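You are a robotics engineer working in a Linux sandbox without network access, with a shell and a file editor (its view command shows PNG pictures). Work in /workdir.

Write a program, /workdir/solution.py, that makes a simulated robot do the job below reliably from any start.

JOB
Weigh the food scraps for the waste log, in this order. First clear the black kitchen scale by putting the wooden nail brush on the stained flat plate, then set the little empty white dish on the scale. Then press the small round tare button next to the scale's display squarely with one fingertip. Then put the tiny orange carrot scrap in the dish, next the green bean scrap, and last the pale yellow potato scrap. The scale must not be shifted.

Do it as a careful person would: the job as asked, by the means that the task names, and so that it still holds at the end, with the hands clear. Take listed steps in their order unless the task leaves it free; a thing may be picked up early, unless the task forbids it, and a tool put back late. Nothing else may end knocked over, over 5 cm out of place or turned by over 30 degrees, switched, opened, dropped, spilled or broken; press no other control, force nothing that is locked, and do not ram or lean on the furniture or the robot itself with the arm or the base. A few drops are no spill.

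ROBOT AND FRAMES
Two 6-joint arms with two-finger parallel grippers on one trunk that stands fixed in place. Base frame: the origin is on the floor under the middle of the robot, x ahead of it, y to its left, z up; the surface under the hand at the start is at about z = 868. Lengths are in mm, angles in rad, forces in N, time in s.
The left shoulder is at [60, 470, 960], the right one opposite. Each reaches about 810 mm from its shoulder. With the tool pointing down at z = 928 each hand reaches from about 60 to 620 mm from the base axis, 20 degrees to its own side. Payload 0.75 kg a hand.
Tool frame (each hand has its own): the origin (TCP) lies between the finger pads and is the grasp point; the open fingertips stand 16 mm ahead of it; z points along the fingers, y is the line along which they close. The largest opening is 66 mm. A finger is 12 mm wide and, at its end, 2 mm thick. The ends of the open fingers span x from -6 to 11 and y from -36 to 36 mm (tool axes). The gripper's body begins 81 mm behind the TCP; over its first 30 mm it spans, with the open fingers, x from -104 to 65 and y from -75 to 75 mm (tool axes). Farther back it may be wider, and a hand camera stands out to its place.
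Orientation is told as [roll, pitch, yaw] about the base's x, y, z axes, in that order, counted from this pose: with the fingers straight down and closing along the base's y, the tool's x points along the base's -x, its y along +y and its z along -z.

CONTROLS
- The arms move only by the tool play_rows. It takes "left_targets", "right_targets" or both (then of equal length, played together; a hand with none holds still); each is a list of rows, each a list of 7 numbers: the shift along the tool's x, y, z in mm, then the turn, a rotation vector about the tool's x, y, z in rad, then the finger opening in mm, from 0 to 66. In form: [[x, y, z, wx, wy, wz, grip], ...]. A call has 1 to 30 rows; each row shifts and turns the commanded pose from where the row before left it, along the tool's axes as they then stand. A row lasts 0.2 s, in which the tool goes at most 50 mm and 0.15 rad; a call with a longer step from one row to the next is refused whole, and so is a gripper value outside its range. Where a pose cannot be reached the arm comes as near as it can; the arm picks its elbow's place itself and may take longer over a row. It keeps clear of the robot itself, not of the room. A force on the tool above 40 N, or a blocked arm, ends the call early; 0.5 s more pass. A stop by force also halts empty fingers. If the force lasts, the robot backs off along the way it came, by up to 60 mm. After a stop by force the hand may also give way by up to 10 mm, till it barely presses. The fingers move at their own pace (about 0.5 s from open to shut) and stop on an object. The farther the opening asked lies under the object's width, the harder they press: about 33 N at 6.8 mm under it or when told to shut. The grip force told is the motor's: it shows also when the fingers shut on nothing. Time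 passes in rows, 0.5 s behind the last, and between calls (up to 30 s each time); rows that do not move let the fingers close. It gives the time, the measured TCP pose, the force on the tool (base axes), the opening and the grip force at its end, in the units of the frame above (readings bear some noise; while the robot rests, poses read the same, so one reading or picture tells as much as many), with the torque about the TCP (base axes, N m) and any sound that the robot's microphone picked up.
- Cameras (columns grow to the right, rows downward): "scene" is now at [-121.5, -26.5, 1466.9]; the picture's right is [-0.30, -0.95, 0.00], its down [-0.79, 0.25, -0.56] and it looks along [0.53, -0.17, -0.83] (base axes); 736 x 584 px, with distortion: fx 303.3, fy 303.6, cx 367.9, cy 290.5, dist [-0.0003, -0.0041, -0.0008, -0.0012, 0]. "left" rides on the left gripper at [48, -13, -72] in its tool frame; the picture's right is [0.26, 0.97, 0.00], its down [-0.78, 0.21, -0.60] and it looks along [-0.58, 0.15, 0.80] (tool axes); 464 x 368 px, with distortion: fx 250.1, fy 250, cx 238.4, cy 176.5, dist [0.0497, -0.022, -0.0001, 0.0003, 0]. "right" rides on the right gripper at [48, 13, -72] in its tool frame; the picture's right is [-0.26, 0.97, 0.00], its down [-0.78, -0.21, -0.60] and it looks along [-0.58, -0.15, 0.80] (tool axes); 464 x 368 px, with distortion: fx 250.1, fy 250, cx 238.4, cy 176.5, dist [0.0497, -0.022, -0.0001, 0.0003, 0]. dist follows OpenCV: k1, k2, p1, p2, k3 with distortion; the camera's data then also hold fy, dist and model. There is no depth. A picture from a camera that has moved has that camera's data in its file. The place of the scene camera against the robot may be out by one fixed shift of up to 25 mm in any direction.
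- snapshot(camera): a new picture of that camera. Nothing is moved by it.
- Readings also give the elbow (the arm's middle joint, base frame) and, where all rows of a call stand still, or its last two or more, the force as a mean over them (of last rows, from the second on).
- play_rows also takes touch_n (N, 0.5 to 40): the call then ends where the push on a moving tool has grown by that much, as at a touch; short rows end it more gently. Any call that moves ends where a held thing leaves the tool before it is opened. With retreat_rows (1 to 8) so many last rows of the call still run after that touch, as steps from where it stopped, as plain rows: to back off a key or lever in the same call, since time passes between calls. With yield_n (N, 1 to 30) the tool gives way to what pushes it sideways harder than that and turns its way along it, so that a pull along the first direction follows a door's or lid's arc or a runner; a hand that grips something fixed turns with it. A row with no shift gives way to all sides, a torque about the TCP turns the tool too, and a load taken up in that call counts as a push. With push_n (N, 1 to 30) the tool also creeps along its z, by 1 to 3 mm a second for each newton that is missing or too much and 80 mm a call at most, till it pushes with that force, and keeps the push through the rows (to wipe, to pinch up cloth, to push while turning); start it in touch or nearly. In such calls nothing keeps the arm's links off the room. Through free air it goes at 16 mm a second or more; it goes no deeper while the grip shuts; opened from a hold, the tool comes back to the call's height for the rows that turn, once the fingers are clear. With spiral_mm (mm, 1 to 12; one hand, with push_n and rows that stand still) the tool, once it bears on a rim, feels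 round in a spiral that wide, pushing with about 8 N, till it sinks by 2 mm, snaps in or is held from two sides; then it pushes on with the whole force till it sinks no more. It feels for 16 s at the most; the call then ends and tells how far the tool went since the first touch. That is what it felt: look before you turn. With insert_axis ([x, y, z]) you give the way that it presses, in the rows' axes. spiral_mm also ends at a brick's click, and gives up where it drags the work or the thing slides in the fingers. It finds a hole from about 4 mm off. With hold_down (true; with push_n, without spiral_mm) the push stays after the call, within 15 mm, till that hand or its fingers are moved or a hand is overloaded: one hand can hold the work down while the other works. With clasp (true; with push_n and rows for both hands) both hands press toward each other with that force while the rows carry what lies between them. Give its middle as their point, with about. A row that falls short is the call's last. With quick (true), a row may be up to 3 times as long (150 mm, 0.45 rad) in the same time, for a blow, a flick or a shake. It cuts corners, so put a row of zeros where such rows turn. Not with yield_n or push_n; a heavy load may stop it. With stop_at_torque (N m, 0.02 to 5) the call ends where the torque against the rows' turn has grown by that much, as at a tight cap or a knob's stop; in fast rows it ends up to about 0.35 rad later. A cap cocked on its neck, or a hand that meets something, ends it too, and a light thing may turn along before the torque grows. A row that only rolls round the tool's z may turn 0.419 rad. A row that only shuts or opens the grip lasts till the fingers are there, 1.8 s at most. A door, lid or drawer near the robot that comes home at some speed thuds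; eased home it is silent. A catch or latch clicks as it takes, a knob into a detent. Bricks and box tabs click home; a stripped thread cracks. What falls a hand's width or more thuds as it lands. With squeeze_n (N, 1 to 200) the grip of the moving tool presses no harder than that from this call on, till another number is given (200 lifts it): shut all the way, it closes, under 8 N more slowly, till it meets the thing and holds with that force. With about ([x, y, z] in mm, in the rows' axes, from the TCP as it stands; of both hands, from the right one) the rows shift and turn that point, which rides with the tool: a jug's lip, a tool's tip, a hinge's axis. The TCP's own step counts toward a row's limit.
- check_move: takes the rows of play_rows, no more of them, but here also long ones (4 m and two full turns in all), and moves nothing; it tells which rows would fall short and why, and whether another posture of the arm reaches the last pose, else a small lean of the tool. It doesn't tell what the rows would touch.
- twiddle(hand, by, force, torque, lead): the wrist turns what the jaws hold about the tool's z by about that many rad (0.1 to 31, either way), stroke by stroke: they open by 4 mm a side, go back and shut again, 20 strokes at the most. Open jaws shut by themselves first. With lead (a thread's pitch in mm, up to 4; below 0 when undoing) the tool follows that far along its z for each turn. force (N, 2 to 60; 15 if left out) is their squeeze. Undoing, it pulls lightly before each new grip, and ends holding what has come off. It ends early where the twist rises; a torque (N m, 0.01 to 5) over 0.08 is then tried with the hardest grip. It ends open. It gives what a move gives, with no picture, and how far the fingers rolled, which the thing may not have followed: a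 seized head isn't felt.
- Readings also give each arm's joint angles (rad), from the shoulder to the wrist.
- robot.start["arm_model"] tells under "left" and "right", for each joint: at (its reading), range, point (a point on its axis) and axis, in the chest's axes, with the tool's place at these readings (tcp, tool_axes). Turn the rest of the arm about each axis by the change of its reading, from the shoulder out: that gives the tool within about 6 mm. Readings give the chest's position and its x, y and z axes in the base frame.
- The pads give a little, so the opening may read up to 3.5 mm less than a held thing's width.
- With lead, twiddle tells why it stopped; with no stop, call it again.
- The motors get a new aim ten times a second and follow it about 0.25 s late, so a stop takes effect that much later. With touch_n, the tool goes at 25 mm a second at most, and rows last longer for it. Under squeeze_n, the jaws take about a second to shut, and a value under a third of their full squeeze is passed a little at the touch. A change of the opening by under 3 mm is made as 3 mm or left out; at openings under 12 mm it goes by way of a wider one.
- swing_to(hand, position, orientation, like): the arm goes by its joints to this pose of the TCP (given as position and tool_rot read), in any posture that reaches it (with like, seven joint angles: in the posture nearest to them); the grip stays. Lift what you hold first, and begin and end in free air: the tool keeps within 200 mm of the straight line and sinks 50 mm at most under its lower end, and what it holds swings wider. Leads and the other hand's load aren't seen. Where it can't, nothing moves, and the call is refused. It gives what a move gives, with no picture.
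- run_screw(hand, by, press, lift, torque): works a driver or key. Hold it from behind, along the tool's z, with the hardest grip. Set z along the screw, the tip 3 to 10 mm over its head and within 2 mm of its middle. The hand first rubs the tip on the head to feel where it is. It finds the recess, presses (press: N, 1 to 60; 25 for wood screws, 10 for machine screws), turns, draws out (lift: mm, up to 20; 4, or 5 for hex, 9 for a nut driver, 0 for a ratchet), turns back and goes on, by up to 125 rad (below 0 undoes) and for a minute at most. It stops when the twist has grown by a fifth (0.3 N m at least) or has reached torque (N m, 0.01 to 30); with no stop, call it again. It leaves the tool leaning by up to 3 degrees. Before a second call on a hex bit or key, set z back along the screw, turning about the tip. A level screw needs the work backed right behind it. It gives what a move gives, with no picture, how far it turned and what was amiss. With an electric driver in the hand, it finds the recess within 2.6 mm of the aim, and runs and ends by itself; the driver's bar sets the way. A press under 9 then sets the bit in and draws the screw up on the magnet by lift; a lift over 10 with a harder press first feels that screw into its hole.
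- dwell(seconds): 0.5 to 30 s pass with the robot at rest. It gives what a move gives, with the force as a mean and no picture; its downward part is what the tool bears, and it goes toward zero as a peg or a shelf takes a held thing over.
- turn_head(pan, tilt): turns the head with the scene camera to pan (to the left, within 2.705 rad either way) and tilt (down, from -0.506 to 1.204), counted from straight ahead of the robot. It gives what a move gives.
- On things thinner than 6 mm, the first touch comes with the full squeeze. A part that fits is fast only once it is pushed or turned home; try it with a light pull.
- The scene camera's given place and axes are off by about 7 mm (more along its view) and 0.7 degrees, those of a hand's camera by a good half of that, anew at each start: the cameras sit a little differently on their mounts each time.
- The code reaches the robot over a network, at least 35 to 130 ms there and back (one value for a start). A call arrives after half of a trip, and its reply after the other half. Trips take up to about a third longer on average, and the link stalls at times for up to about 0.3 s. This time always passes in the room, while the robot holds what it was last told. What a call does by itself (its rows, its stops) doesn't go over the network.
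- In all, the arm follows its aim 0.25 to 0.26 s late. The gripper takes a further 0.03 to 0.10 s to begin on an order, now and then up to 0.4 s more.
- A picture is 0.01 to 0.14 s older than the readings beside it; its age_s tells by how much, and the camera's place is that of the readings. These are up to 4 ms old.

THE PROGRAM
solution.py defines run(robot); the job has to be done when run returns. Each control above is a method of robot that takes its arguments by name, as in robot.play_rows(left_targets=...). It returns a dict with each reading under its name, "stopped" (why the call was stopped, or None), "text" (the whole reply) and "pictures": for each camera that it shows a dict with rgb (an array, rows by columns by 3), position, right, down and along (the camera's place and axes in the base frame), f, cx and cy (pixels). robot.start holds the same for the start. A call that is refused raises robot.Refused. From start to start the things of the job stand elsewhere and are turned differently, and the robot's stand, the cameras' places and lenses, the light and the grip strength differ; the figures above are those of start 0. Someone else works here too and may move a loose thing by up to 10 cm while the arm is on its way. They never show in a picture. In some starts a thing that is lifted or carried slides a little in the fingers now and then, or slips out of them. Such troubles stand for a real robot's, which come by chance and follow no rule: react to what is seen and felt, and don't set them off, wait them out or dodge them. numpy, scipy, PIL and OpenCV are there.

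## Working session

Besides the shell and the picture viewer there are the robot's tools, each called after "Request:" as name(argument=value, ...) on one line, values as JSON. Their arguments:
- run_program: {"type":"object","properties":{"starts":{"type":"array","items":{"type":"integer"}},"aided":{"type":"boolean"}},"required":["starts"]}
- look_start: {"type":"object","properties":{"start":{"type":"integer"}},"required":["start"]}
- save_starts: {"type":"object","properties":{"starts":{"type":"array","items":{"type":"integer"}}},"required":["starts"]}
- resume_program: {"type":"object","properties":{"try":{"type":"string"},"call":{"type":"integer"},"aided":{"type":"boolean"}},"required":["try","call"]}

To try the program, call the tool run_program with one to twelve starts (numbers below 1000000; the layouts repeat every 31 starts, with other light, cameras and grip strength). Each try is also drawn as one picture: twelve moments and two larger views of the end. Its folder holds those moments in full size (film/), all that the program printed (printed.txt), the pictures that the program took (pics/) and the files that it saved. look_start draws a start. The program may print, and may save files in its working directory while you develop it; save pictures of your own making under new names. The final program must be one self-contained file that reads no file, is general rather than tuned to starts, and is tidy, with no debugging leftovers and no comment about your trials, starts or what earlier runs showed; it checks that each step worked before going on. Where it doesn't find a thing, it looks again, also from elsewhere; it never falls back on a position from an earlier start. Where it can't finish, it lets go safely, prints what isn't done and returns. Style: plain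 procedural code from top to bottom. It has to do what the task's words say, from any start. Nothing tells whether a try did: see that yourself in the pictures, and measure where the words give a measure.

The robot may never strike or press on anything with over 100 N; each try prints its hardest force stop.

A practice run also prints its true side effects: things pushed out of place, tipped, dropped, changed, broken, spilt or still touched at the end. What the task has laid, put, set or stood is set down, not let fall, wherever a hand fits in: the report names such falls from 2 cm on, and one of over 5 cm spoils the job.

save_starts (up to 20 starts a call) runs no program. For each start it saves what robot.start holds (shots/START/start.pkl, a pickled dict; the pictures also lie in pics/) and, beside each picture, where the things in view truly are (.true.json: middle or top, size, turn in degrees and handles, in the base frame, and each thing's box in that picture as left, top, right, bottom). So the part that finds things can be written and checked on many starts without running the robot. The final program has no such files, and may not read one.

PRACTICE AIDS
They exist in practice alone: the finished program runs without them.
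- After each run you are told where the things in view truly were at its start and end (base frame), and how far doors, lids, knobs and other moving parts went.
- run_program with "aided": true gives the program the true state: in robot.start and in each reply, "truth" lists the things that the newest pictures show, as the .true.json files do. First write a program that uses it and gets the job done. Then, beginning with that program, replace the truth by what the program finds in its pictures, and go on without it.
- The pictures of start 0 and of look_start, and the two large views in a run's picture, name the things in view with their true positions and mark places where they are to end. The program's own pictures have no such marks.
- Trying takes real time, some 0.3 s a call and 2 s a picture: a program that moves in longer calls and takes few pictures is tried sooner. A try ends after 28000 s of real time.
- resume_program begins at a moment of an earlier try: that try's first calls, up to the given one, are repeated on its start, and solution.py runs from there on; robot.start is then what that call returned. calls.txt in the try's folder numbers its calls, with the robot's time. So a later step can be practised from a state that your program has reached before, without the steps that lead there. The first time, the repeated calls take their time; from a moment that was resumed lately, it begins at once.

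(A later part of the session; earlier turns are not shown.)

View /workdir/v/m0.png

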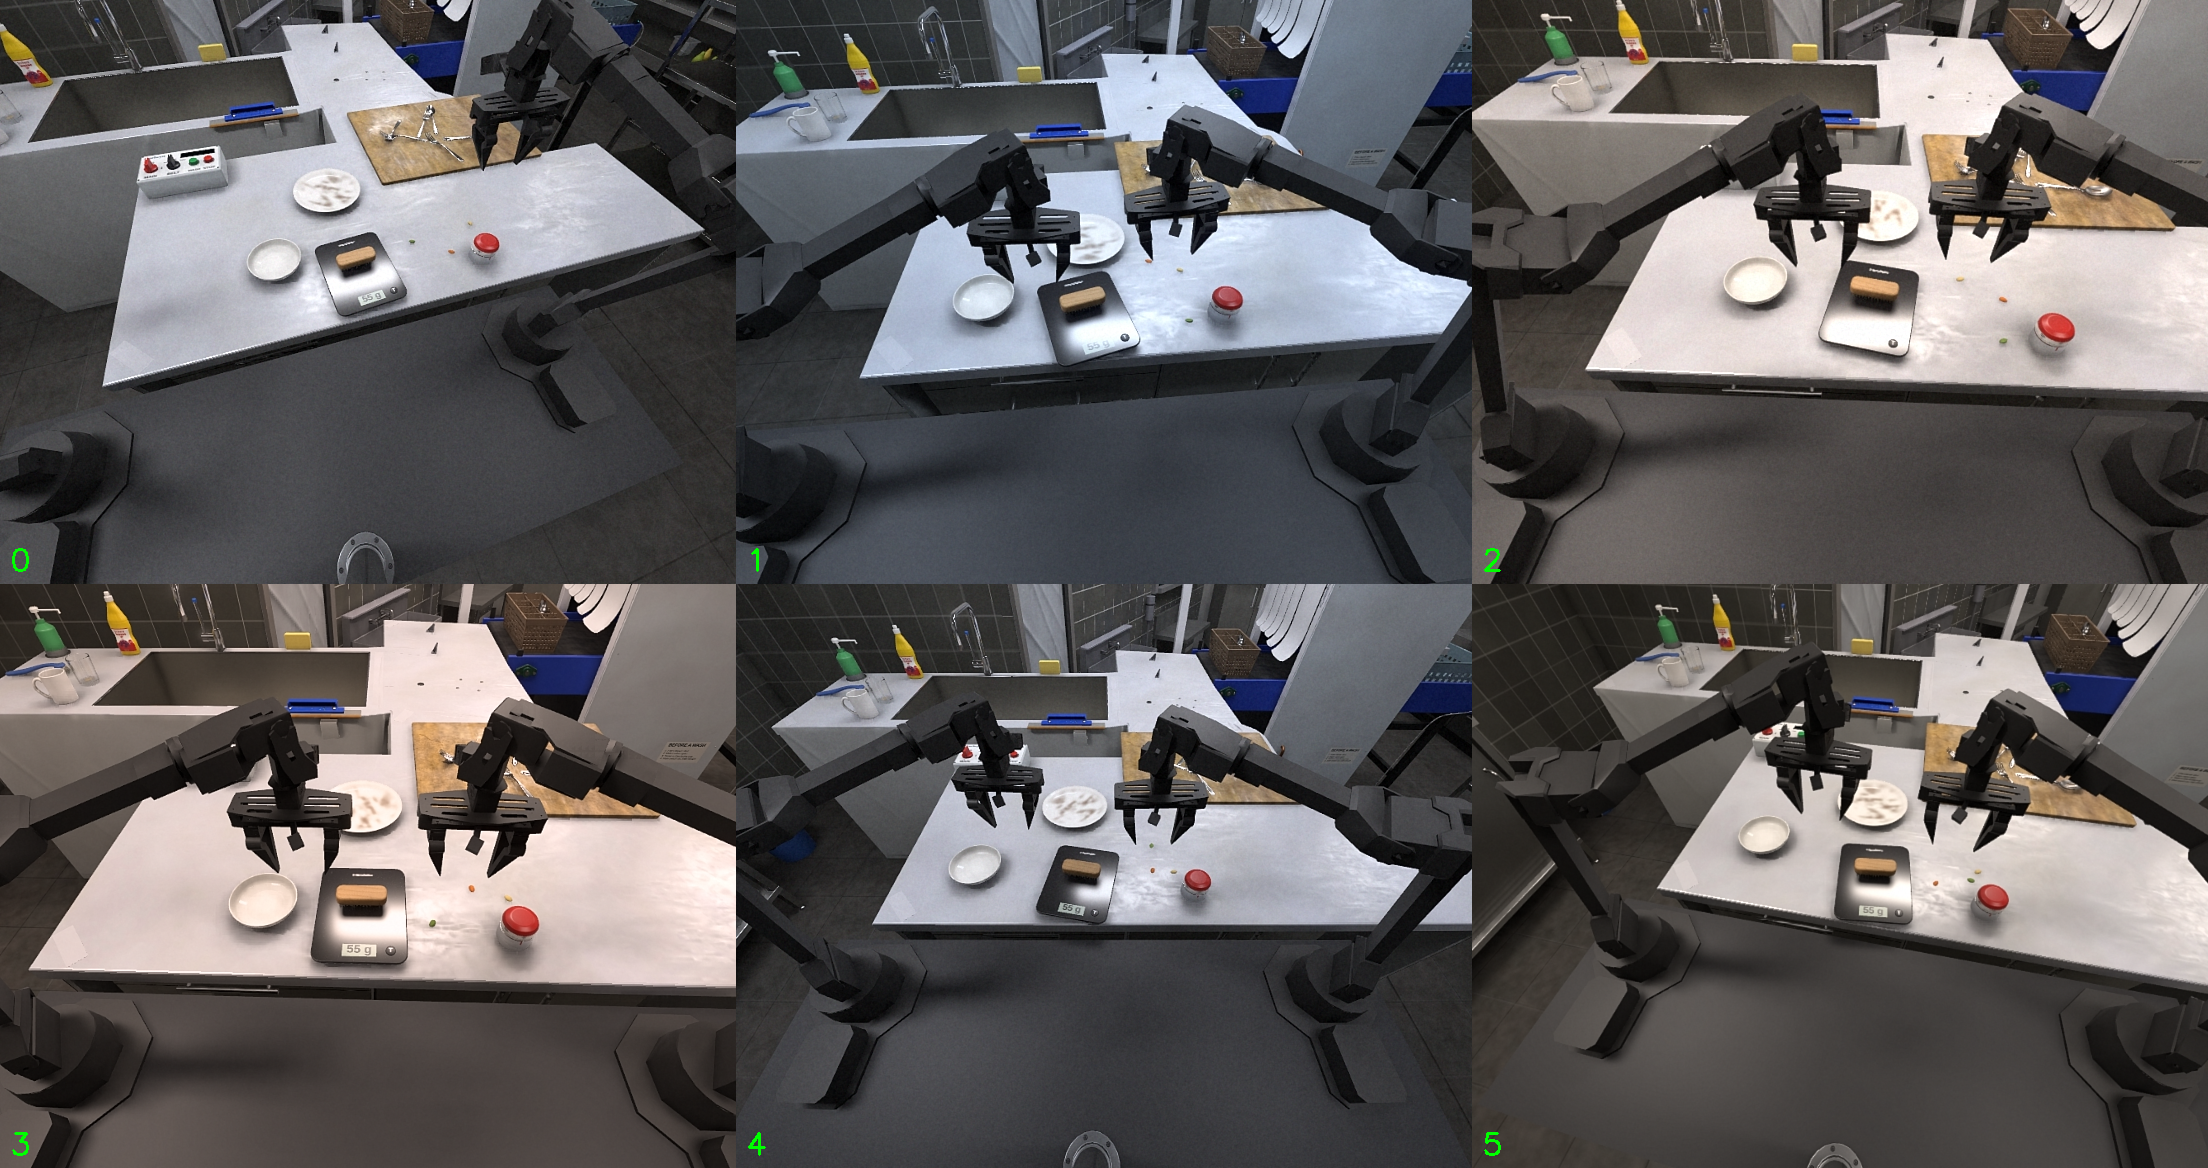

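```bash
cd /workdir; cat > dump2.py <<'E'
import json,pickle,sys,numpy as np
def truth(s):
    T={}
    for c in ('scene','right','left'):
        for t in json.load(open(f'shots/{s}/pics/000_{c}.true.json'))['things']:
            T.setdefault(t['name'],t)
    return T
if __name__=='__main__':
  for s in range(33):
    d=pickle.load(open(f'shots/{s}/start.pkl','rb'))
    T=truth(s)
    f=lambda n:'%4d,%4d'%tuple(T[n]['centre'][:2]) if n in T else '   --    '
    print('%2d'%s,'br',f('nail brush'),'%4d'%T['nail brush']['yaw'],'pl',f('used plate'),'di',f('tablet dish'),'bt',f('kitchen scale tare button'),'c',f('carrot scrap'),'b',f('bean scrap'),'p',f('potato scrap'),'t',f('kitchen timer'),'f %d %d %d'%tuple(d['pictures'][c]['f'] for c in ('scene','left','right')), [n for n in T if n not in truth(0) and 'drawer' not in n])
E
python3 dump2.py
python3 -c "
import cv2,numpy as np
from dump2 import truth
out=[]
for s in (3,1):
    im=cv2.imread(f'shots/{s}/pics/000_scene.png')
    b=truth(s)['kitchen scale']['box']
    cx=(b[0]+b[2])//2;cy=(b[1]+b[3])//2
    out.append(cv2.resize(im[cy-70:cy+70,cx-150:cx+200],None,fx=4,fy=4,interpolation=cv2.INTER_CUBIC))
cv2.imwrite('v/a.png',np.vstack(out))
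ims=[np.hstack([cv2.imread(f'shots/{s}/pics/000_{c}.png') for s in (1,3,4,9)]) for c in ('left','right')]
cv2.imwrite('v/b.png',np.vstack(ims))
"
```

```text
 0 br  342,-137  -86 pl  640,-128 di  407,  52 bt  242,-199 c  324,-388 b  388,-303 p  405,-484 t  290,-454 f 303 250 250 []
 1 br  371, -10  -76 pl  600, -25 di  412, 202 bt  284, -88 c  515,-175 b  327,-230 p  479,-245 t  340,-305 f 364 250 250 []
 2 br  379, -49 -101 pl  645, -64 di  408, 195 bt  266, -82 c  393,-317 b  291,-293 p  448,-238 t  290,-371 f 383 250 250 []
 3 br  348,  39  -90 pl  647,  54 di  346, 227 bt  244, -16 c  402,-182 b  315, -96 p  378,-250 t  290,-241 f 390 250 250 []
 4 br  333,  38 -101 pl  602,  72 di  360, 312 bt  220,   3 c  358,-147 b  447,-152 p  353,-202 t  290,-240 f 293 250 250 []
 5 br  330,  20  -84 pl  583,  60 di  395, 315 bt  233, -46 c  340,-125 b  364,-207 p  394,-224 t  290,-233 f 309 250 250 []
 6 br  312,  66 -103 pl  581,  73 di  311, 296 bt  198,  35 c  343, -73 b  441,-193 p  392,-133 t  290,-209 f 329 250 250 []
 7 br  398,-182  -93 pl  644,-120 di  396, 121 bt  292,-232 c  399,-346 b  494,-379 p  496,-506 t  340,-439 f 329 250 250 []
 8 br  366,  48  -91 pl  600,  66 di  463, 270 bt  261,  -5 c  271, -61 b  429,-194 p  454,-287 t  340,-214 f 383 250 250 []
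 9 br  368,  64  -94 pl  600,  80 di  421, 315 bt  261,  16 c  483,-119 b  456,-164 p  419,-181 t  340,-200 f 358 250 250 []
10 br  348,  22  -90 pl  605,  40 di  381, 270 bt  244, -33 c  446,-157 b  299,-170 p    --     t  290,-258 f 334 250 250 []
11 br  298,   0  -90 pl  582,  39 di  320, 211 bt  194, -55 c  306,-226 b  272,-183 p  460,-314 t  240,-280 f 327 250 250 []
12 br  398,  52  -90 pl  651,  65 di  401, 289 bt  294,  -3 c  337, -62 b  440,-203 p  461, -68 t  340,-228 f 394 250 250 []
13 br  325,  40  -75 pl  550,  13 di  358, 265 bt  239, -40 c  451,-119 b  396,-167 p  365,-132 t  290,-267 f 338 250 250 []
14 br  337,  56  -86 pl  550,  83 di  358, 293 bt  237,  -6 c  209, -91 b  406,-188 p  345,-195 t  290,-197 f 325 250 250 []
15 br  360, -45 -105 pl  591, -65 di  416, 175 bt  246, -72 c  269,-211 b  356,-282 p  408,-309 t  290,-352 f 334 250 250 []
16 br  348,  31  -90 pl  577,  48 di  377, 286 bt  244, -24 c  329, -89 b  454, -88 p  387,-236 t  290,-249 f 341 250 250 []
17 br  348,  53  -90 pl  635,  94 di  397, 279 bt  244,  -2 c  430,-137 b  378,-214 p  423, -54 t  290,-227 f 370 250 250 []
18 br  398,  20  -90 pl  621,  44 di  461, 270 bt  294, -35 c  438,-149 b  466,-190 p  498,-280 t  340,-260 f 327 250 250 []
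19 br  348,  35  -90 pl  628,  92 di  354, 329 bt  244, -20 c  244,-174 b  380,-213 p  451,-308 t  290,-245 f 365 250 250 []
20 br  354,  56  -96 pl  647,  77 di  367, 299 bt  245,  12 c  346,-166 b  334,-115 p  427,-238 t  290,-232 f 306 250 250 []
21 br  348,  29  -90 pl  630, 119 di  359, 296 bt  244, -26 c  233,-227 b  383,-270 p  385, -88 t  290,-251 f 363 250 250 []
22 br  380,  16  -95 pl  600,  -9 di  422, 218 bt  272, -31 c  285,-198 b  427,-280 p  392,-244 t  340,-289 f 304 250 250 []
23 br  315, -99  -86 pl  583, -85 di  416, 121 bt  215,-161 c    --     b  413,-293 p  442,-405 t  290,-385 f 310 250 250 ['fork', 'main switch']
24 br  361,  98  -84 pl  589,  88 di  370, 319 bt  263,  33 c  409, -36 b  409,-205 p  362,-218 t  290,-204 f 381 250 250 []
25 br  395, -25  -90 pl  649,  67 di  400, 282 bt  291, -80 c  455,-277 b  427,-239 p  484,-200 t  340,-294 f 311 250 250 []
26 br  398, 209  -90 pl  632, 244 di  398, 389 bt  294, 154 c  378, 101 b  447, -83 p  454, -26 t  340, -71 f 361 250 250 []
27 br  300,  41  -94 pl  597, 110 di  311, 342 bt  193,  -7 c  420,-186 b  421,-116 p  394, -76 t  290,-216 f 355 250 250 []
28 br  348,  79  -90 pl  615,  94 di  369, 253 bt  244,  24 c  294,-127 b  382, -83 p  378,-250 t  290,-201 f 380 250 250 []
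29 br  415, -50  -90 pl  658, -48 di  491, 174 bt  311,-105 c  403,-261 b  368,-164 p  540,-296 t  357,-330 f 329 250 250 []
30 br  320,  -8  -76 pl  550,  23 di  325, 232 bt  232, -86 c  298,-179 b  464,-237 p  318,-142 t  261,-280 f 346 250 250 []
31 br  342,-137  -86 pl  640,-128 di  407,  52 bt  242,-199 c  324,-388 b  388,-303 p  405,-484 t  290,-454 f 343 250 250 []
32 br  371, -10  -76 pl  600, -25 di  412, 202 bt  284, -88 c  515,-175 b  327,-230 p  479,-245 t  340,-305 f 303 250 250 []
```

View /workdir/v/a.png

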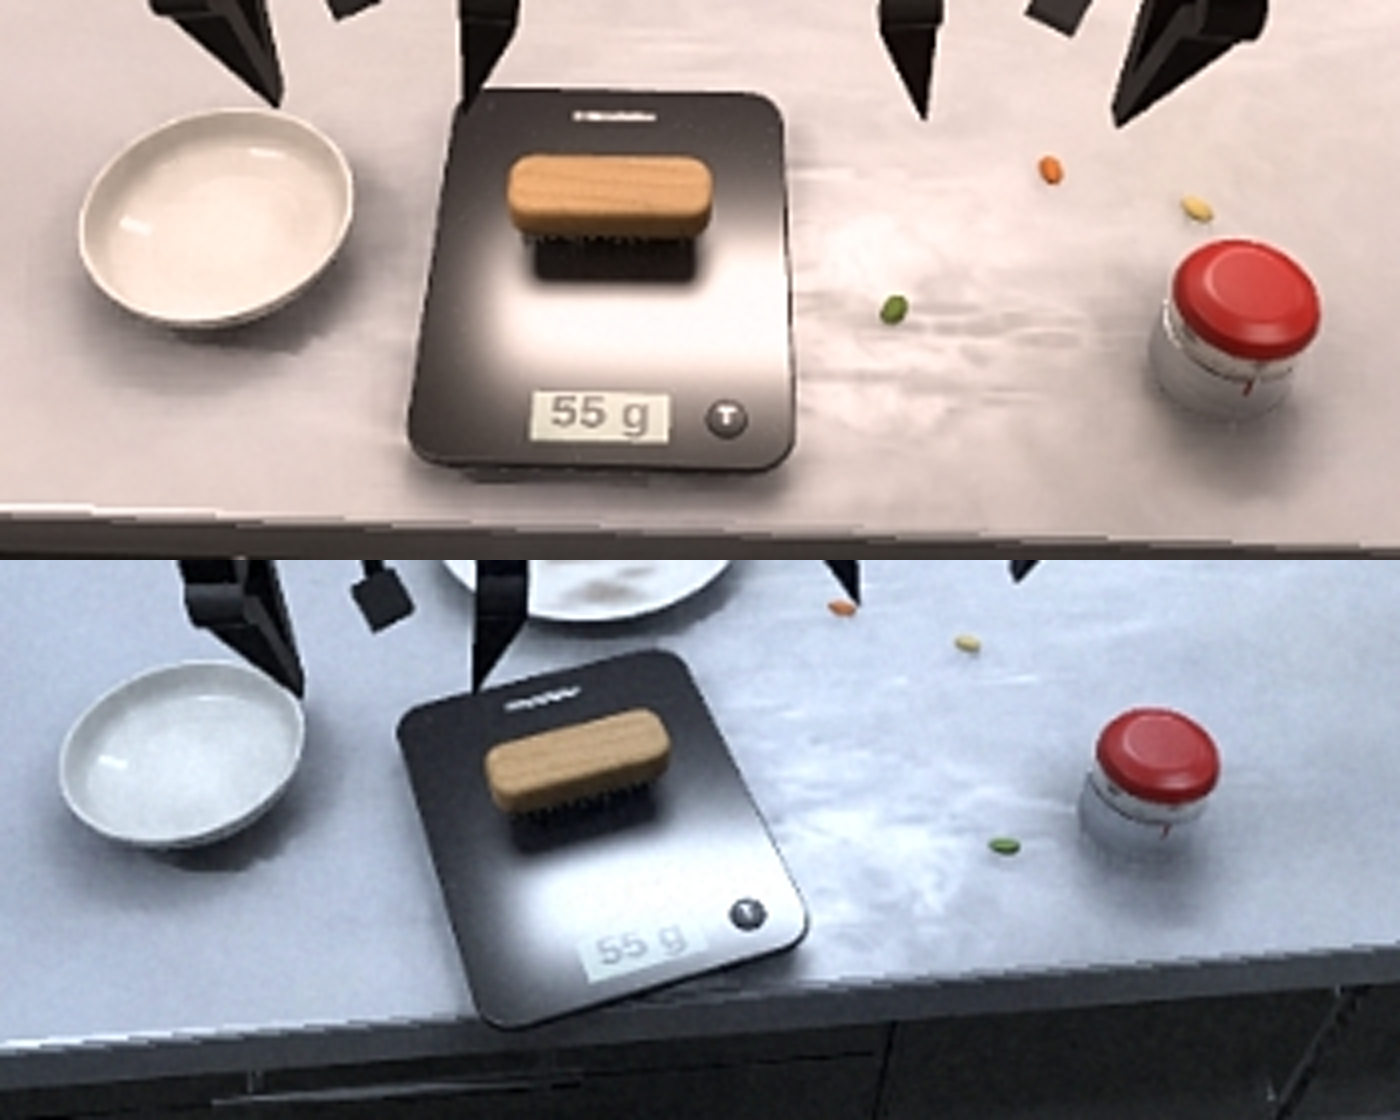

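View /workdir/v/b.png

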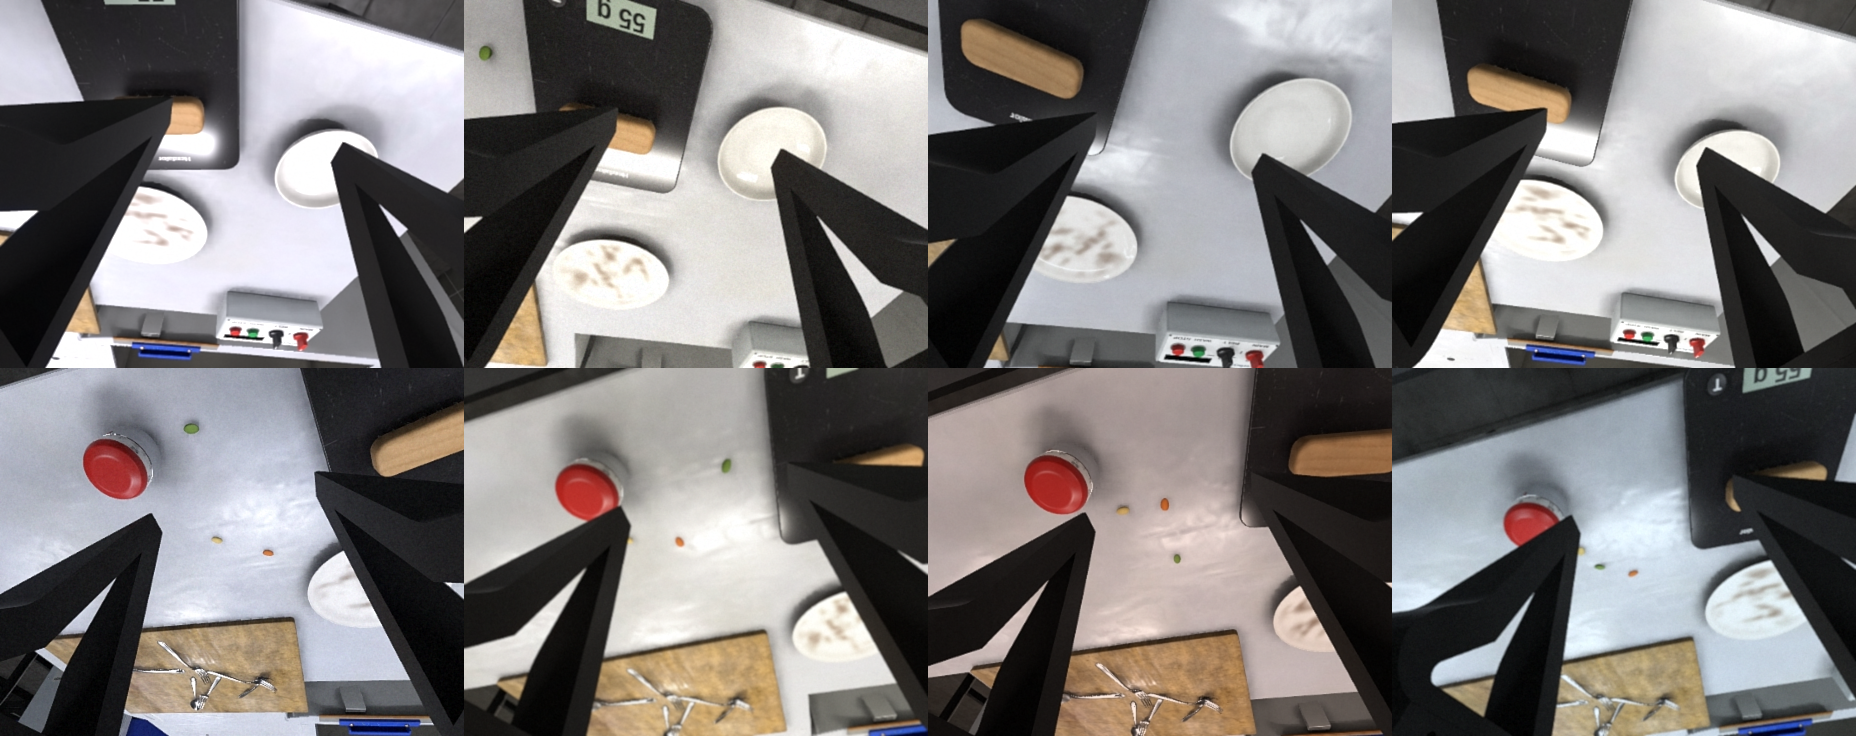

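```bash
cd /workdir; cat > solution.py <<'E'
import numpy as np, pickle, time, os
from scipy.spatial.transform import Rotation as Rot
R0=np.diag([-1.,1,-1])
def pose(r,h): return np.array(r[h+'_position']), Rot.from_euler('xyz',r[h+'_tool_rot']).as_matrix()@R0
def run(robot):
    print(os.getcwd(), [a for a in dir(robot) if not a.startswith('_')])
    log=[robot.start]
    def show(tag,r,h='right'):
        log.append(r)
        print(tag,r.get('t'),r.get(h+'_position'),r.get(h+'_tool_rot'),r.get(h+'_contact_force'),r.get(h+'_grip_width'),r.get(h+'_grip_force'),r['stopped'],list(r['pictures']))
    show('start',robot.start)
    r=robot.play_rows(right_targets=[[0,0,0,0,0,0,66]]);show('zero',r);print(r['text']);print(list(r))
    r=robot.play_rows(right_targets=[[0,0,0,0,0,0,66]]);show('zero',r)
    for d in ([20,0,0],[-20,0,0],[0,-20,0],[0,20,0],[0,0,20],[0,0,-20],[0,0,2],[0,0,2],[0,0,2],[0,0,2],[2,0,0],[2,0,0],[2,0,0],[2,0,0],[0,2,0],[0,2,0],[0,2,0],[0,2,0]):
        r=robot.play_rows(right_targets=[d+[0,0,0,66]]);show(str(d),r)
    r=robot.dwell(seconds=1);show('dwell',r)
    r=robot.snapshot(camera='right');show('snap',r);print(r['text']);print(list(r))
    r=robot.check_move(right_targets=[[-600,0,0,0,0,0,66]]);print(r)
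    for g in (40,25,10,0,66):
        r=robot.play_rows(right_targets=[[0,0,0,0,0,0,g]]);show('grip%d'%g,r)
        r=robot.snapshot(camera='right');show('snap',r)
    r=robot.play_rows(right_targets=[[0,0,0,0.1,0.1,0.03,66]]*3);show('rot',r)
    r=robot.snapshot(camera='right');show('snap',r)
    r=robot.turn_head(pan=0,tilt=0.9);show('head',r)
    pickle.dump(log,open('log.pkl','wb'))
E
```

```text
(no output)
```

Request:
run_program(starts=[3], aided=true)

```text
start 3: the program ran to its end; ended at 24 s after 36 calls; force stops 0; side effects: none; picture: runs/004_start3/film.png
truly, at the start (base frame, mm): nail brush middle [348.0, 39.0, 903.0], turned -90.0 degrees; used plate middle [647.0, 54.0, 878.0], turned 19.0 degrees; tablet dish middle [346.0, 227.0, 883.0], turned 107.0 degrees; kitchen scale pan top [348.0, 39.0, 886.0], turned -90.0 degrees; kitchen scale tare button middle [244.0, -16.0, 887.0], slid to -0.0 (shut 0.0, open 2.0); carrot scrap middle [402.0, -182.0, 871.0], turned -167.0 degrees; bean scrap middle [315.0, -96.0, 871.0], turned -33.0 degrees; potato scrap middle [378.0, -250.0, 871.0], turned 54.0 degrees; kitchen scale middle [330.0, 39.0, 877.0], turned -90.0 degrees; dial middle [290.0, -241.0, 916.0], turned to 0.0 degrees (shut 0.0, open 355.0); kitchen timer middle [290.0, -241.0, 885.0], turned -90.0 degrees; top bench drawer unit drawer middle [468.0, 300.0, 744.0], slid to 0.0 (shut 0.0, open 475.0)
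truly, at the end (base frame, mm): nail brush middle [348.0, 39.0, 903.0], turned -90.0 degrees; used plate middle [647.0, 54.0, 878.0], turned 19.0 degrees; tablet dish middle [346.0, 227.0, 883.0], turned 107.0 degrees; kitchen scale pan top [348.0, 39.0, 886.0], turned -90.0 degrees; kitchen scale tare button middle [244.0, -16.0, 887.0], slid to -0.0 (shut 0.0, open 2.0); carrot scrap middle [402.0, -182.0, 871.0], turned -167.0 degrees; bean scrap middle [315.0, -96.0, 871.0], turned -33.0 degrees; potato scrap middle [378.0, -250.0, 871.0], turned 54.0 degrees; kitchen scale middle [330.0, 39.0, 877.0], turned -90.0 degrees; dial middle [290.0, -241.0, 916.0], turned to 0.0 degrees (shut 0.0, open 355.0); kitchen timer middle [290.0, -241.0, 885.0], turned -90.0 degrees; top bench drawer unit drawer middle [468.0, 300.0, 744.0], slid to 0.0 (shut 0.0, open 475.0)
truly, parts that move: kitchen scale tare button slides from 0 (shut) to 2 (open) mm: -0 at the start, -0 to -0 on the way, -0 at the end; dial turns from 0 (shut) to 355 (open) degrees: 0 at the start, 0 to 0 on the way, 0 at the end; top bench drawer unit drawer slides from 0 (shut) to 475 (open) mm: 0 at the start, 0 to 0 on the way, 0 at the end
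, 888.0]}, {'name': 'tablet dish', 'centre': [346.0, 227.0, 883.0], 'size': [130.0, 128.0, 30.0], 'yaw': 107.0, 'tilt': 0, 'foot_top_z': [868.0, 898.0]}, {'name': 'kitchen scale pan', 'top': [348.0, 39.0, 886.0], 'size': [146.0, 140.0], 'yaw': -90.0}, {'name': 'kitchen scale tare button', 'centre': [244.0, -16.0, 887.0], 'handles': [[244.0, -16.0, 889.0]], 'moves': 'slides', 'axis': [0.0, 0.0, -1.0], 'now': -0.0, 'shut_open': [0.0, 2.0]}, {'name': 'carrot scrap', 'centre': [402.0, -182.0, 871.0], 'size': [17.0, 11.0, 6.0], 'yaw': -167.0, 'tilt': 9, 'foot_top_z': [867.0, 875.0]}, {'name': 'bean scrap', 'centre': [315.0, -96.0, 871.0], 'size': [17.0, 11.0, 6.0], 'yaw': -33.0, 'tilt': 14, 'foot_top_z': [866.0, 875.0]}, {'name': 'potato scrap', 'centre': [378.0, -250.0, 871.0], 'size': [17.0, 11.0, 6.0], 'yaw': 54.0, 'tilt': 11, 'foot_top_z': [866.0, 876.0]}, {'name': 'kitchen scale', 'centre': [330.0, 39.0, 877.0], 'size': [170.0, 220.0, 18.0], 'yaw': -90.0, 'tilt': 0, 'foot_top_z': [868.0, 886.0]}, {'name': 'dial', 'centre': [290.0, -241.0, 916.0], 'moves': 'turns', 'axis': [0.0, 0.0, -1.0], 'pivot': [290.0, -241.0, 907.0], 'now': 0.0, 'shut_open': [0.0, 355.0]}, {'name': 'kitchen timer', 'centre': [290.0, -241.0, 885.0], 'size': [62.0, 62.0, 34.0], 'yaw': -90.0, 'tilt': 0, 'foot_top_z': [868.0, 902.0]}, {'name': 'top bench drawer unit drawer', 'centre': [468.0, 300.0, 744.0], 'handles': [[222.0, 300.0, 761.0]], 'moves': 'slides', 'axis': [-1.0, 0.0, 0.0], 'now': 0.0, 'shut_open': [0.0, 475.0]}], 'pictures': {}}
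grip40 17.6 [257.7, -109.5, 1078.6] [-0.005, 0.002, 0.001] [-8.4, -16.4, -9.9] 40.0 0.0 None []
snap None None None None None None None ['right']
grip25 18.7 [257.7, -109.4, 1078.7] [-0.005, 0.002, 0.001] [-4.9, -9.0, -4.0] 25.0 0.1 None []
snap None None None None None None None ['right']
grip10 19.7 [257.9, -109.3, 1078.8] [-0.005, 0.0, 0.001] [-5.0, -12.0, -6.3] 10.0 0.0 None []
snap None None None None None None None ['right']
grip0 20.7 [258.0, -109.0, 1078.7] [-0.003, 0.0, 0.001] [0.9, 1.7, 3.9] 0.0 25.7 None []
snap None None None None None None None ['right']
grip66 21.9 [258.2, -109.0, 1078.8] [-0.005, -0.001, 0.002] [-5.7, -10.8, -7.9] 66.0 0.1 None []
snap None None None None None None None ['right']
rot 23.2 [255.8, -109.2, 1077.5] [-0.316, 0.274, -0.133] [-13.9, -22.6, -13.3] 66.0 0.0 None []
snap None None None None None None None ['right']
head 24.3 [255.8, -108.9, 1077.7] [-0.318, 0.276, -0.134] [-13.7, -21.7, -13.0] 66.0 0.1 None []
```

```bash
cd /workdir; ls -R runs/004_start3 | head -60; cut -c1-420 runs/004_start3/printed.txt; head -20 runs/004_start3/calls.txt
```

```text
runs/004_start3:
calls.txt
film
film.png
log.pkl
pics
printed.txt
solution.py

runs/004_start3/film:
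00_0s.png
01_0s.png
02_5s.png
03_5s.png
04_11s.png
05_11s.png
06_17s.png
07_17s.png
08_22s.png
09_22s.png
10_24s.png
11_24s.png

runs/004_start3/pics:
000_left.json
000_left.png
000_right.json
000_right.png
000_scene.json
000_scene.png
025_right.json
025_right.png
028_right.json
028_right.png
030_right.json
030_right.png
032_right.json
032_right.png
034_right.json
034_right.png
037_right.json
037_right.png
039_right.json
039_right.png
/workdir/runs/004_start3 ['Refused', 'start']
start 0.0 [265.9, -115.3, 1084.3] [-0.01, 0.005, 0.0] [-0.4, -0.1, 0.0] 66.0 0.1 None ['scene', 'right', 'left']
zero 0.8 [266.0, -115.2, 1084.3] [-0.01, 0.005, 0.0] [-1.9, -1.9, -3.0] 66.0 0.0 None []
t: 0.8
left_position: [267.1, 113.9, 1084.1]
left_tool_rot: [0.009, 0.005, 0.002]
left_contact_force: [-2.7, 1.8, -1.9]
left_mean force: [-0.99, 1.36, -1.36]
left_ft_torque: [-0.12, -0.09, 0.02]
left_grip_width: 66.0
left_grip_force: 0.0
left_joint angles: [1.044, 0.197, 0.0, 1.236, 0.0, 1.719, 1.044]
left_elbow: [119.1, 369.0, 1243.2]
right_position: [266.0, -115.2, 1084.3]
right_tool_rot: [-0.01, 0.005, 0.0]
right_contact_force: [-1.9, -1.9, -3.0]
right_mean force: [-1.02, -1.87, -1.81]
right_ft_torque: [0.14, -0.18, -0.05]
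right_grip_width: 66.0
right_grip_force: 0.0
right_joint angles: [1.045, 0.19, 0.0, 1.244, 0.0, 1.719, 1.044]
right_elbow: [118.0, -370.1, 1243.0]
right joints allow a turn about the tool's z of: [1.92, -4.014]
chest position: [0.1, 0.1, 960.2]
chest axes: [[1.0, 0.0, 0.0], [0.0, 1.0, 0.0], [0.0, 0.0, 1.0]]
head pan, tilt: [0.033, 0.834]
['stopped', 'text', 't', 'left_position', 'left_tool_rot', 'left_contact_force', 'left_mean force', 'left_ft_torque', 'left_grip_width', 'left_grip_force', 'left_joint angles', 'left_elbow', 'right_position', 'right_tool_rot', 'right_contact_force', 'right_mean force', 'right_ft_torque', 'right_grip_width', 'right_grip_force', 'right_joint angles', 'right_elbow', "right joints allow a turn about the tool's z of", 'ch
zero 1.5 [266.0, -115.2, 1084.4] [-0.01, 0.005, 0.0] [-1.2, -2.1, -2.7] 66.0 0.1 None []
[20, 0, 0] 2.3 [249.2, -112.8, 1077.9] [-0.028, 0.014, 0.0] [10.6, 17.8, 10.2] 66.0 0.1 None []
[-20, 0, 0] 3.0 [264.3, -116.5, 1086.4] [-0.007, 0.001, 0.0] [-9.2, -15.5, -10.9] 66.0 0.1 None []
[0, -20, 0] 3.8 [267.1, -131.0, 1077.9] [-0.026, 0.014, 0.0] [10.0, 17.5, 9.0] 66.0 0.0 None []
[0, 20, 0] 4.5 [264.6, -118.4, 1087.2] [-0.005, 0.002, 0.0] [-9.0, -16.1, -11.9] 66.0 0.1 None []
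[0, 0, 20] 5.3 [266.0, -115.7, 1071.2] [-0.002, 0.0, 0.0] [3.8, 5.1, 7.5] 66.0 0.1 None []
[0, 0, -20] 6.0 [264.1, -117.3, 1085.9] [-0.005, 0.002, 0.0] [-8.9, -17.0, -11.2] 66.0 0.0 None []
[0, 0, 2] 6.8 [264.1, -117.4, 1086.7] [-0.005, 0.002, 0.0] [-5.6, -10.0, -4.8] 66.0 0.1 None []
[0, 0, 2] 7.5 [265.0, -116.2, 1086.6] [0.002, -0.001, 0.0] [2.0, 4.6, 8.2] 66.0 0.0 None []
[0, 0, 2] 8.3 [265.1, -115.9, 1085.1] [0.002, -0.001, 0.0] [1.8, 3.9, 8.5] 66.0 0.0 None []
[0, 0, 2] 9.0 [265.0, -115.9, 1082.9] [0.0, -0.001, 0.0] [1.2, 4.2, 9.0] 66.0 0.1 None []
[2, 0, 0] 9.8 [264.6, -116.0, 1080.2] [-0.004, 0.002, 0.0] [3.3, 5.6, 9.8] 66.0 0.0 None []
[2, 0, 0] 10.5 [263.1, -115.8, 1079.2] [-0.005, 0.004, 0.0] [5.2, 7.8, 8.9] 66.0 0.0 None []
[2, 0, 0] 11.3 [261.6, -115.4, 1078.5] [-0.007, 0.004, 0.0] [5.2, 8.3, 8.1] 66.0 0.1 None []
[2, 0, 0] 12.0 [259.6, -114.7, 1076.7] [-0.01, 0.005, 0.001] [5.8, 10.1, 8.8] 66.0 0.0 None []
[0, 2, 0] 12.8 [258.9, -114.4, 1076.3] [-0.012, 0.005, 0.001] [2.0, 2.6, 4.3] 66.0 0.1 None []
[0, 2, 0] 13.5 [258.4, -114.1, 1076.4] [-0.012, 0.005, 0.001] [-5.6, -11.5, -8.1] 66.0 0.1 None []
[0, 2, 0] 14.3 [258.2, -112.4, 1079.1] [-0.005, 0.002, 0.0] [-9.0, -16.5, -12.5] 66.0 0.1 None []
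[0, 2, 0] 15.0 [257.9, -110.0, 1078.2] [-0.005, 0.002, 0.0] [-9.2, -17.3, -11.7] 66.0 0.0 None []
dwell 16.6 [258.0, -109.7, 1078.5] [-0.003, 0.002, 0.0] [-7.8, -15.6, -10.0] 66.0 0.1 None []
snap None None None None None None None ['right']
taken
['stopped', 'text', 'taken', 'truth', 'pictures']
{'stopped': None, 'text': 'right hand would fall short: row 1 (row 1: the arm is stretched; short by 431.0 mm and 0.0 rad; no clear posture reaches the last pose from here)', 'right hand would fall short': 'row 1 (row 1: the arm is stretched; short by 431.0 mm and 0.0 rad; no clear posture reaches the last pose from here)', 'truth': [{'name': 'nail brush', 'centre': [348.0, 39.0, 903.0], 'size': [95.0, 36.0, 34.0], '
grip40 17.6 [257.7, -109.5, 1078.6] [-0.005, 0.002, 0.001] [-8.4, -16.4, -9.9] 40.0 0.0 None []
snap None None None None None None None ['right']
grip25 18.7 [257.7, -109.4, 1078.7] [-0.005, 0.002, 0.001] [-4.9, -9.0, -4.0] 25.0 0.1 None []
snap None None None None None None None ['right']
grip10 19.7 [257.9, -109.3, 1078.8] [-0.005, 0.0, 0.001] [-5.0, -12.0, -6.3] 10.0 0.0 None []
snap None None None None None None None ['right']
grip0 20.7 [258.0, -109.0, 1078.7] [-0.003, 0.0, 0.001] [0.9, 1.7, 3.9] 0.0 25.7 None []
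snap None None None None None None None ['right']
grip66 21.9 [258.2, -109.0, 1078.8] [-0.005, -0.001, 0.002] [-5.7, -10.8, -7.9] 66.0 0.1 None []
snap None None None None None None None ['right']
rot 23.2 [255.8, -109.2, 1077.5] [-0.316, 0.274, -0.133] [-13.9, -22.6, -13.3] 66.0 0.0 None []
snap None None None None None None None ['right']
head 24.3 [255.8, -108.9, 1077.7] [-0.318, 0.276, -0.134] [-13.7, -21.7, -13.0] 66.0 0.1 None []
1 0.8 s play_rows
2 1.5 s play_rows
3 2.3 s play_rows
4 3.0 s play_rows
5 3.8 s play_rows
6 4.5 s play_rows
7 5.3 s play_rows
8 6.0 s play_rows
9 6.8 s play_rows
10 7.5 s play_rows
11 8.3 s play_rows
12 9.0 s play_rows
13 9.8 s play_rows
14 10.5 s play_rows
15 11.3 s play_rows
16 12.0 s play_rows
17 12.8 s play_rows
18 13.5 s play_rows
19 14.3 s play_rows
20 15.0 s play_rows
```

View /workdir/runs/004_start3/film.png

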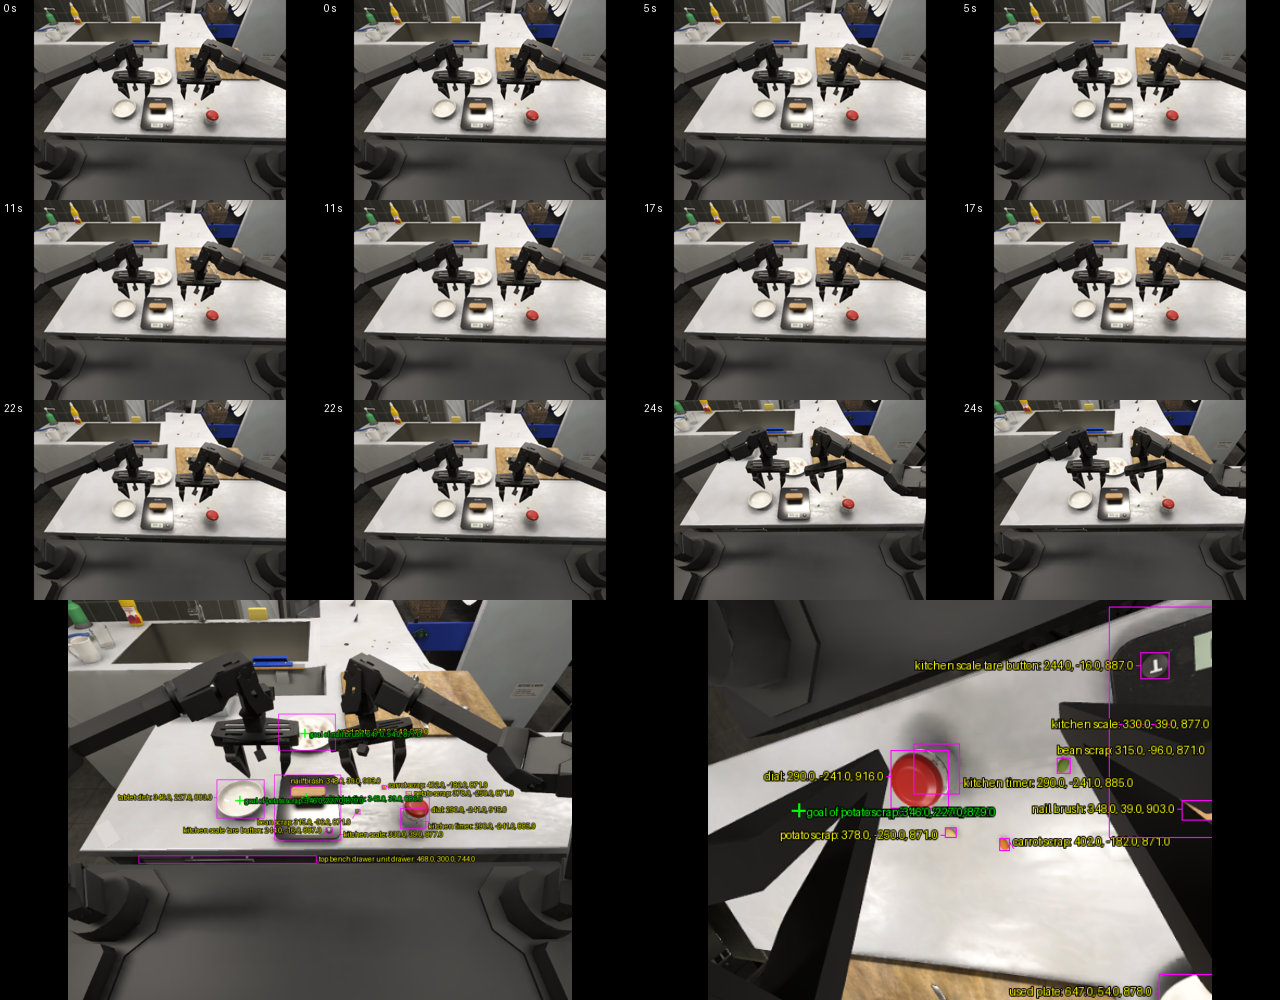

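```bash
cd /workdir; python3 -c "
import cv2,numpy as np
ims=[cv2.resize(cv2.imread(f'runs/004_start3/pics/{n:03d}_right.png'),None,fx=1.4,fy=1.4) for n in (25,28,30,32,34,39)]
ims=[(255*(i/255.)**0.6).astype(np.uint8) for i in ims]
cv2.imwrite('v/b.png',np.vstack([np.hstack(ims[:3]),np.hstack(ims[3:])]))
im=cv2.imread('shots/3/pics/000_scene.png')[90:310,200:600]
im2=cv2.imread('shots/0/pics/000_scene.png')[0:220,336:736]
cv2.imwrite('v/a.png',cv2.resize((255*(np.vstack([im,im2])/255.)**0.5).astype(np.uint8),None,fx=3,fy=3,interpolation=cv2.INTER_CUBIC))
"
```

```text
(no output)
```

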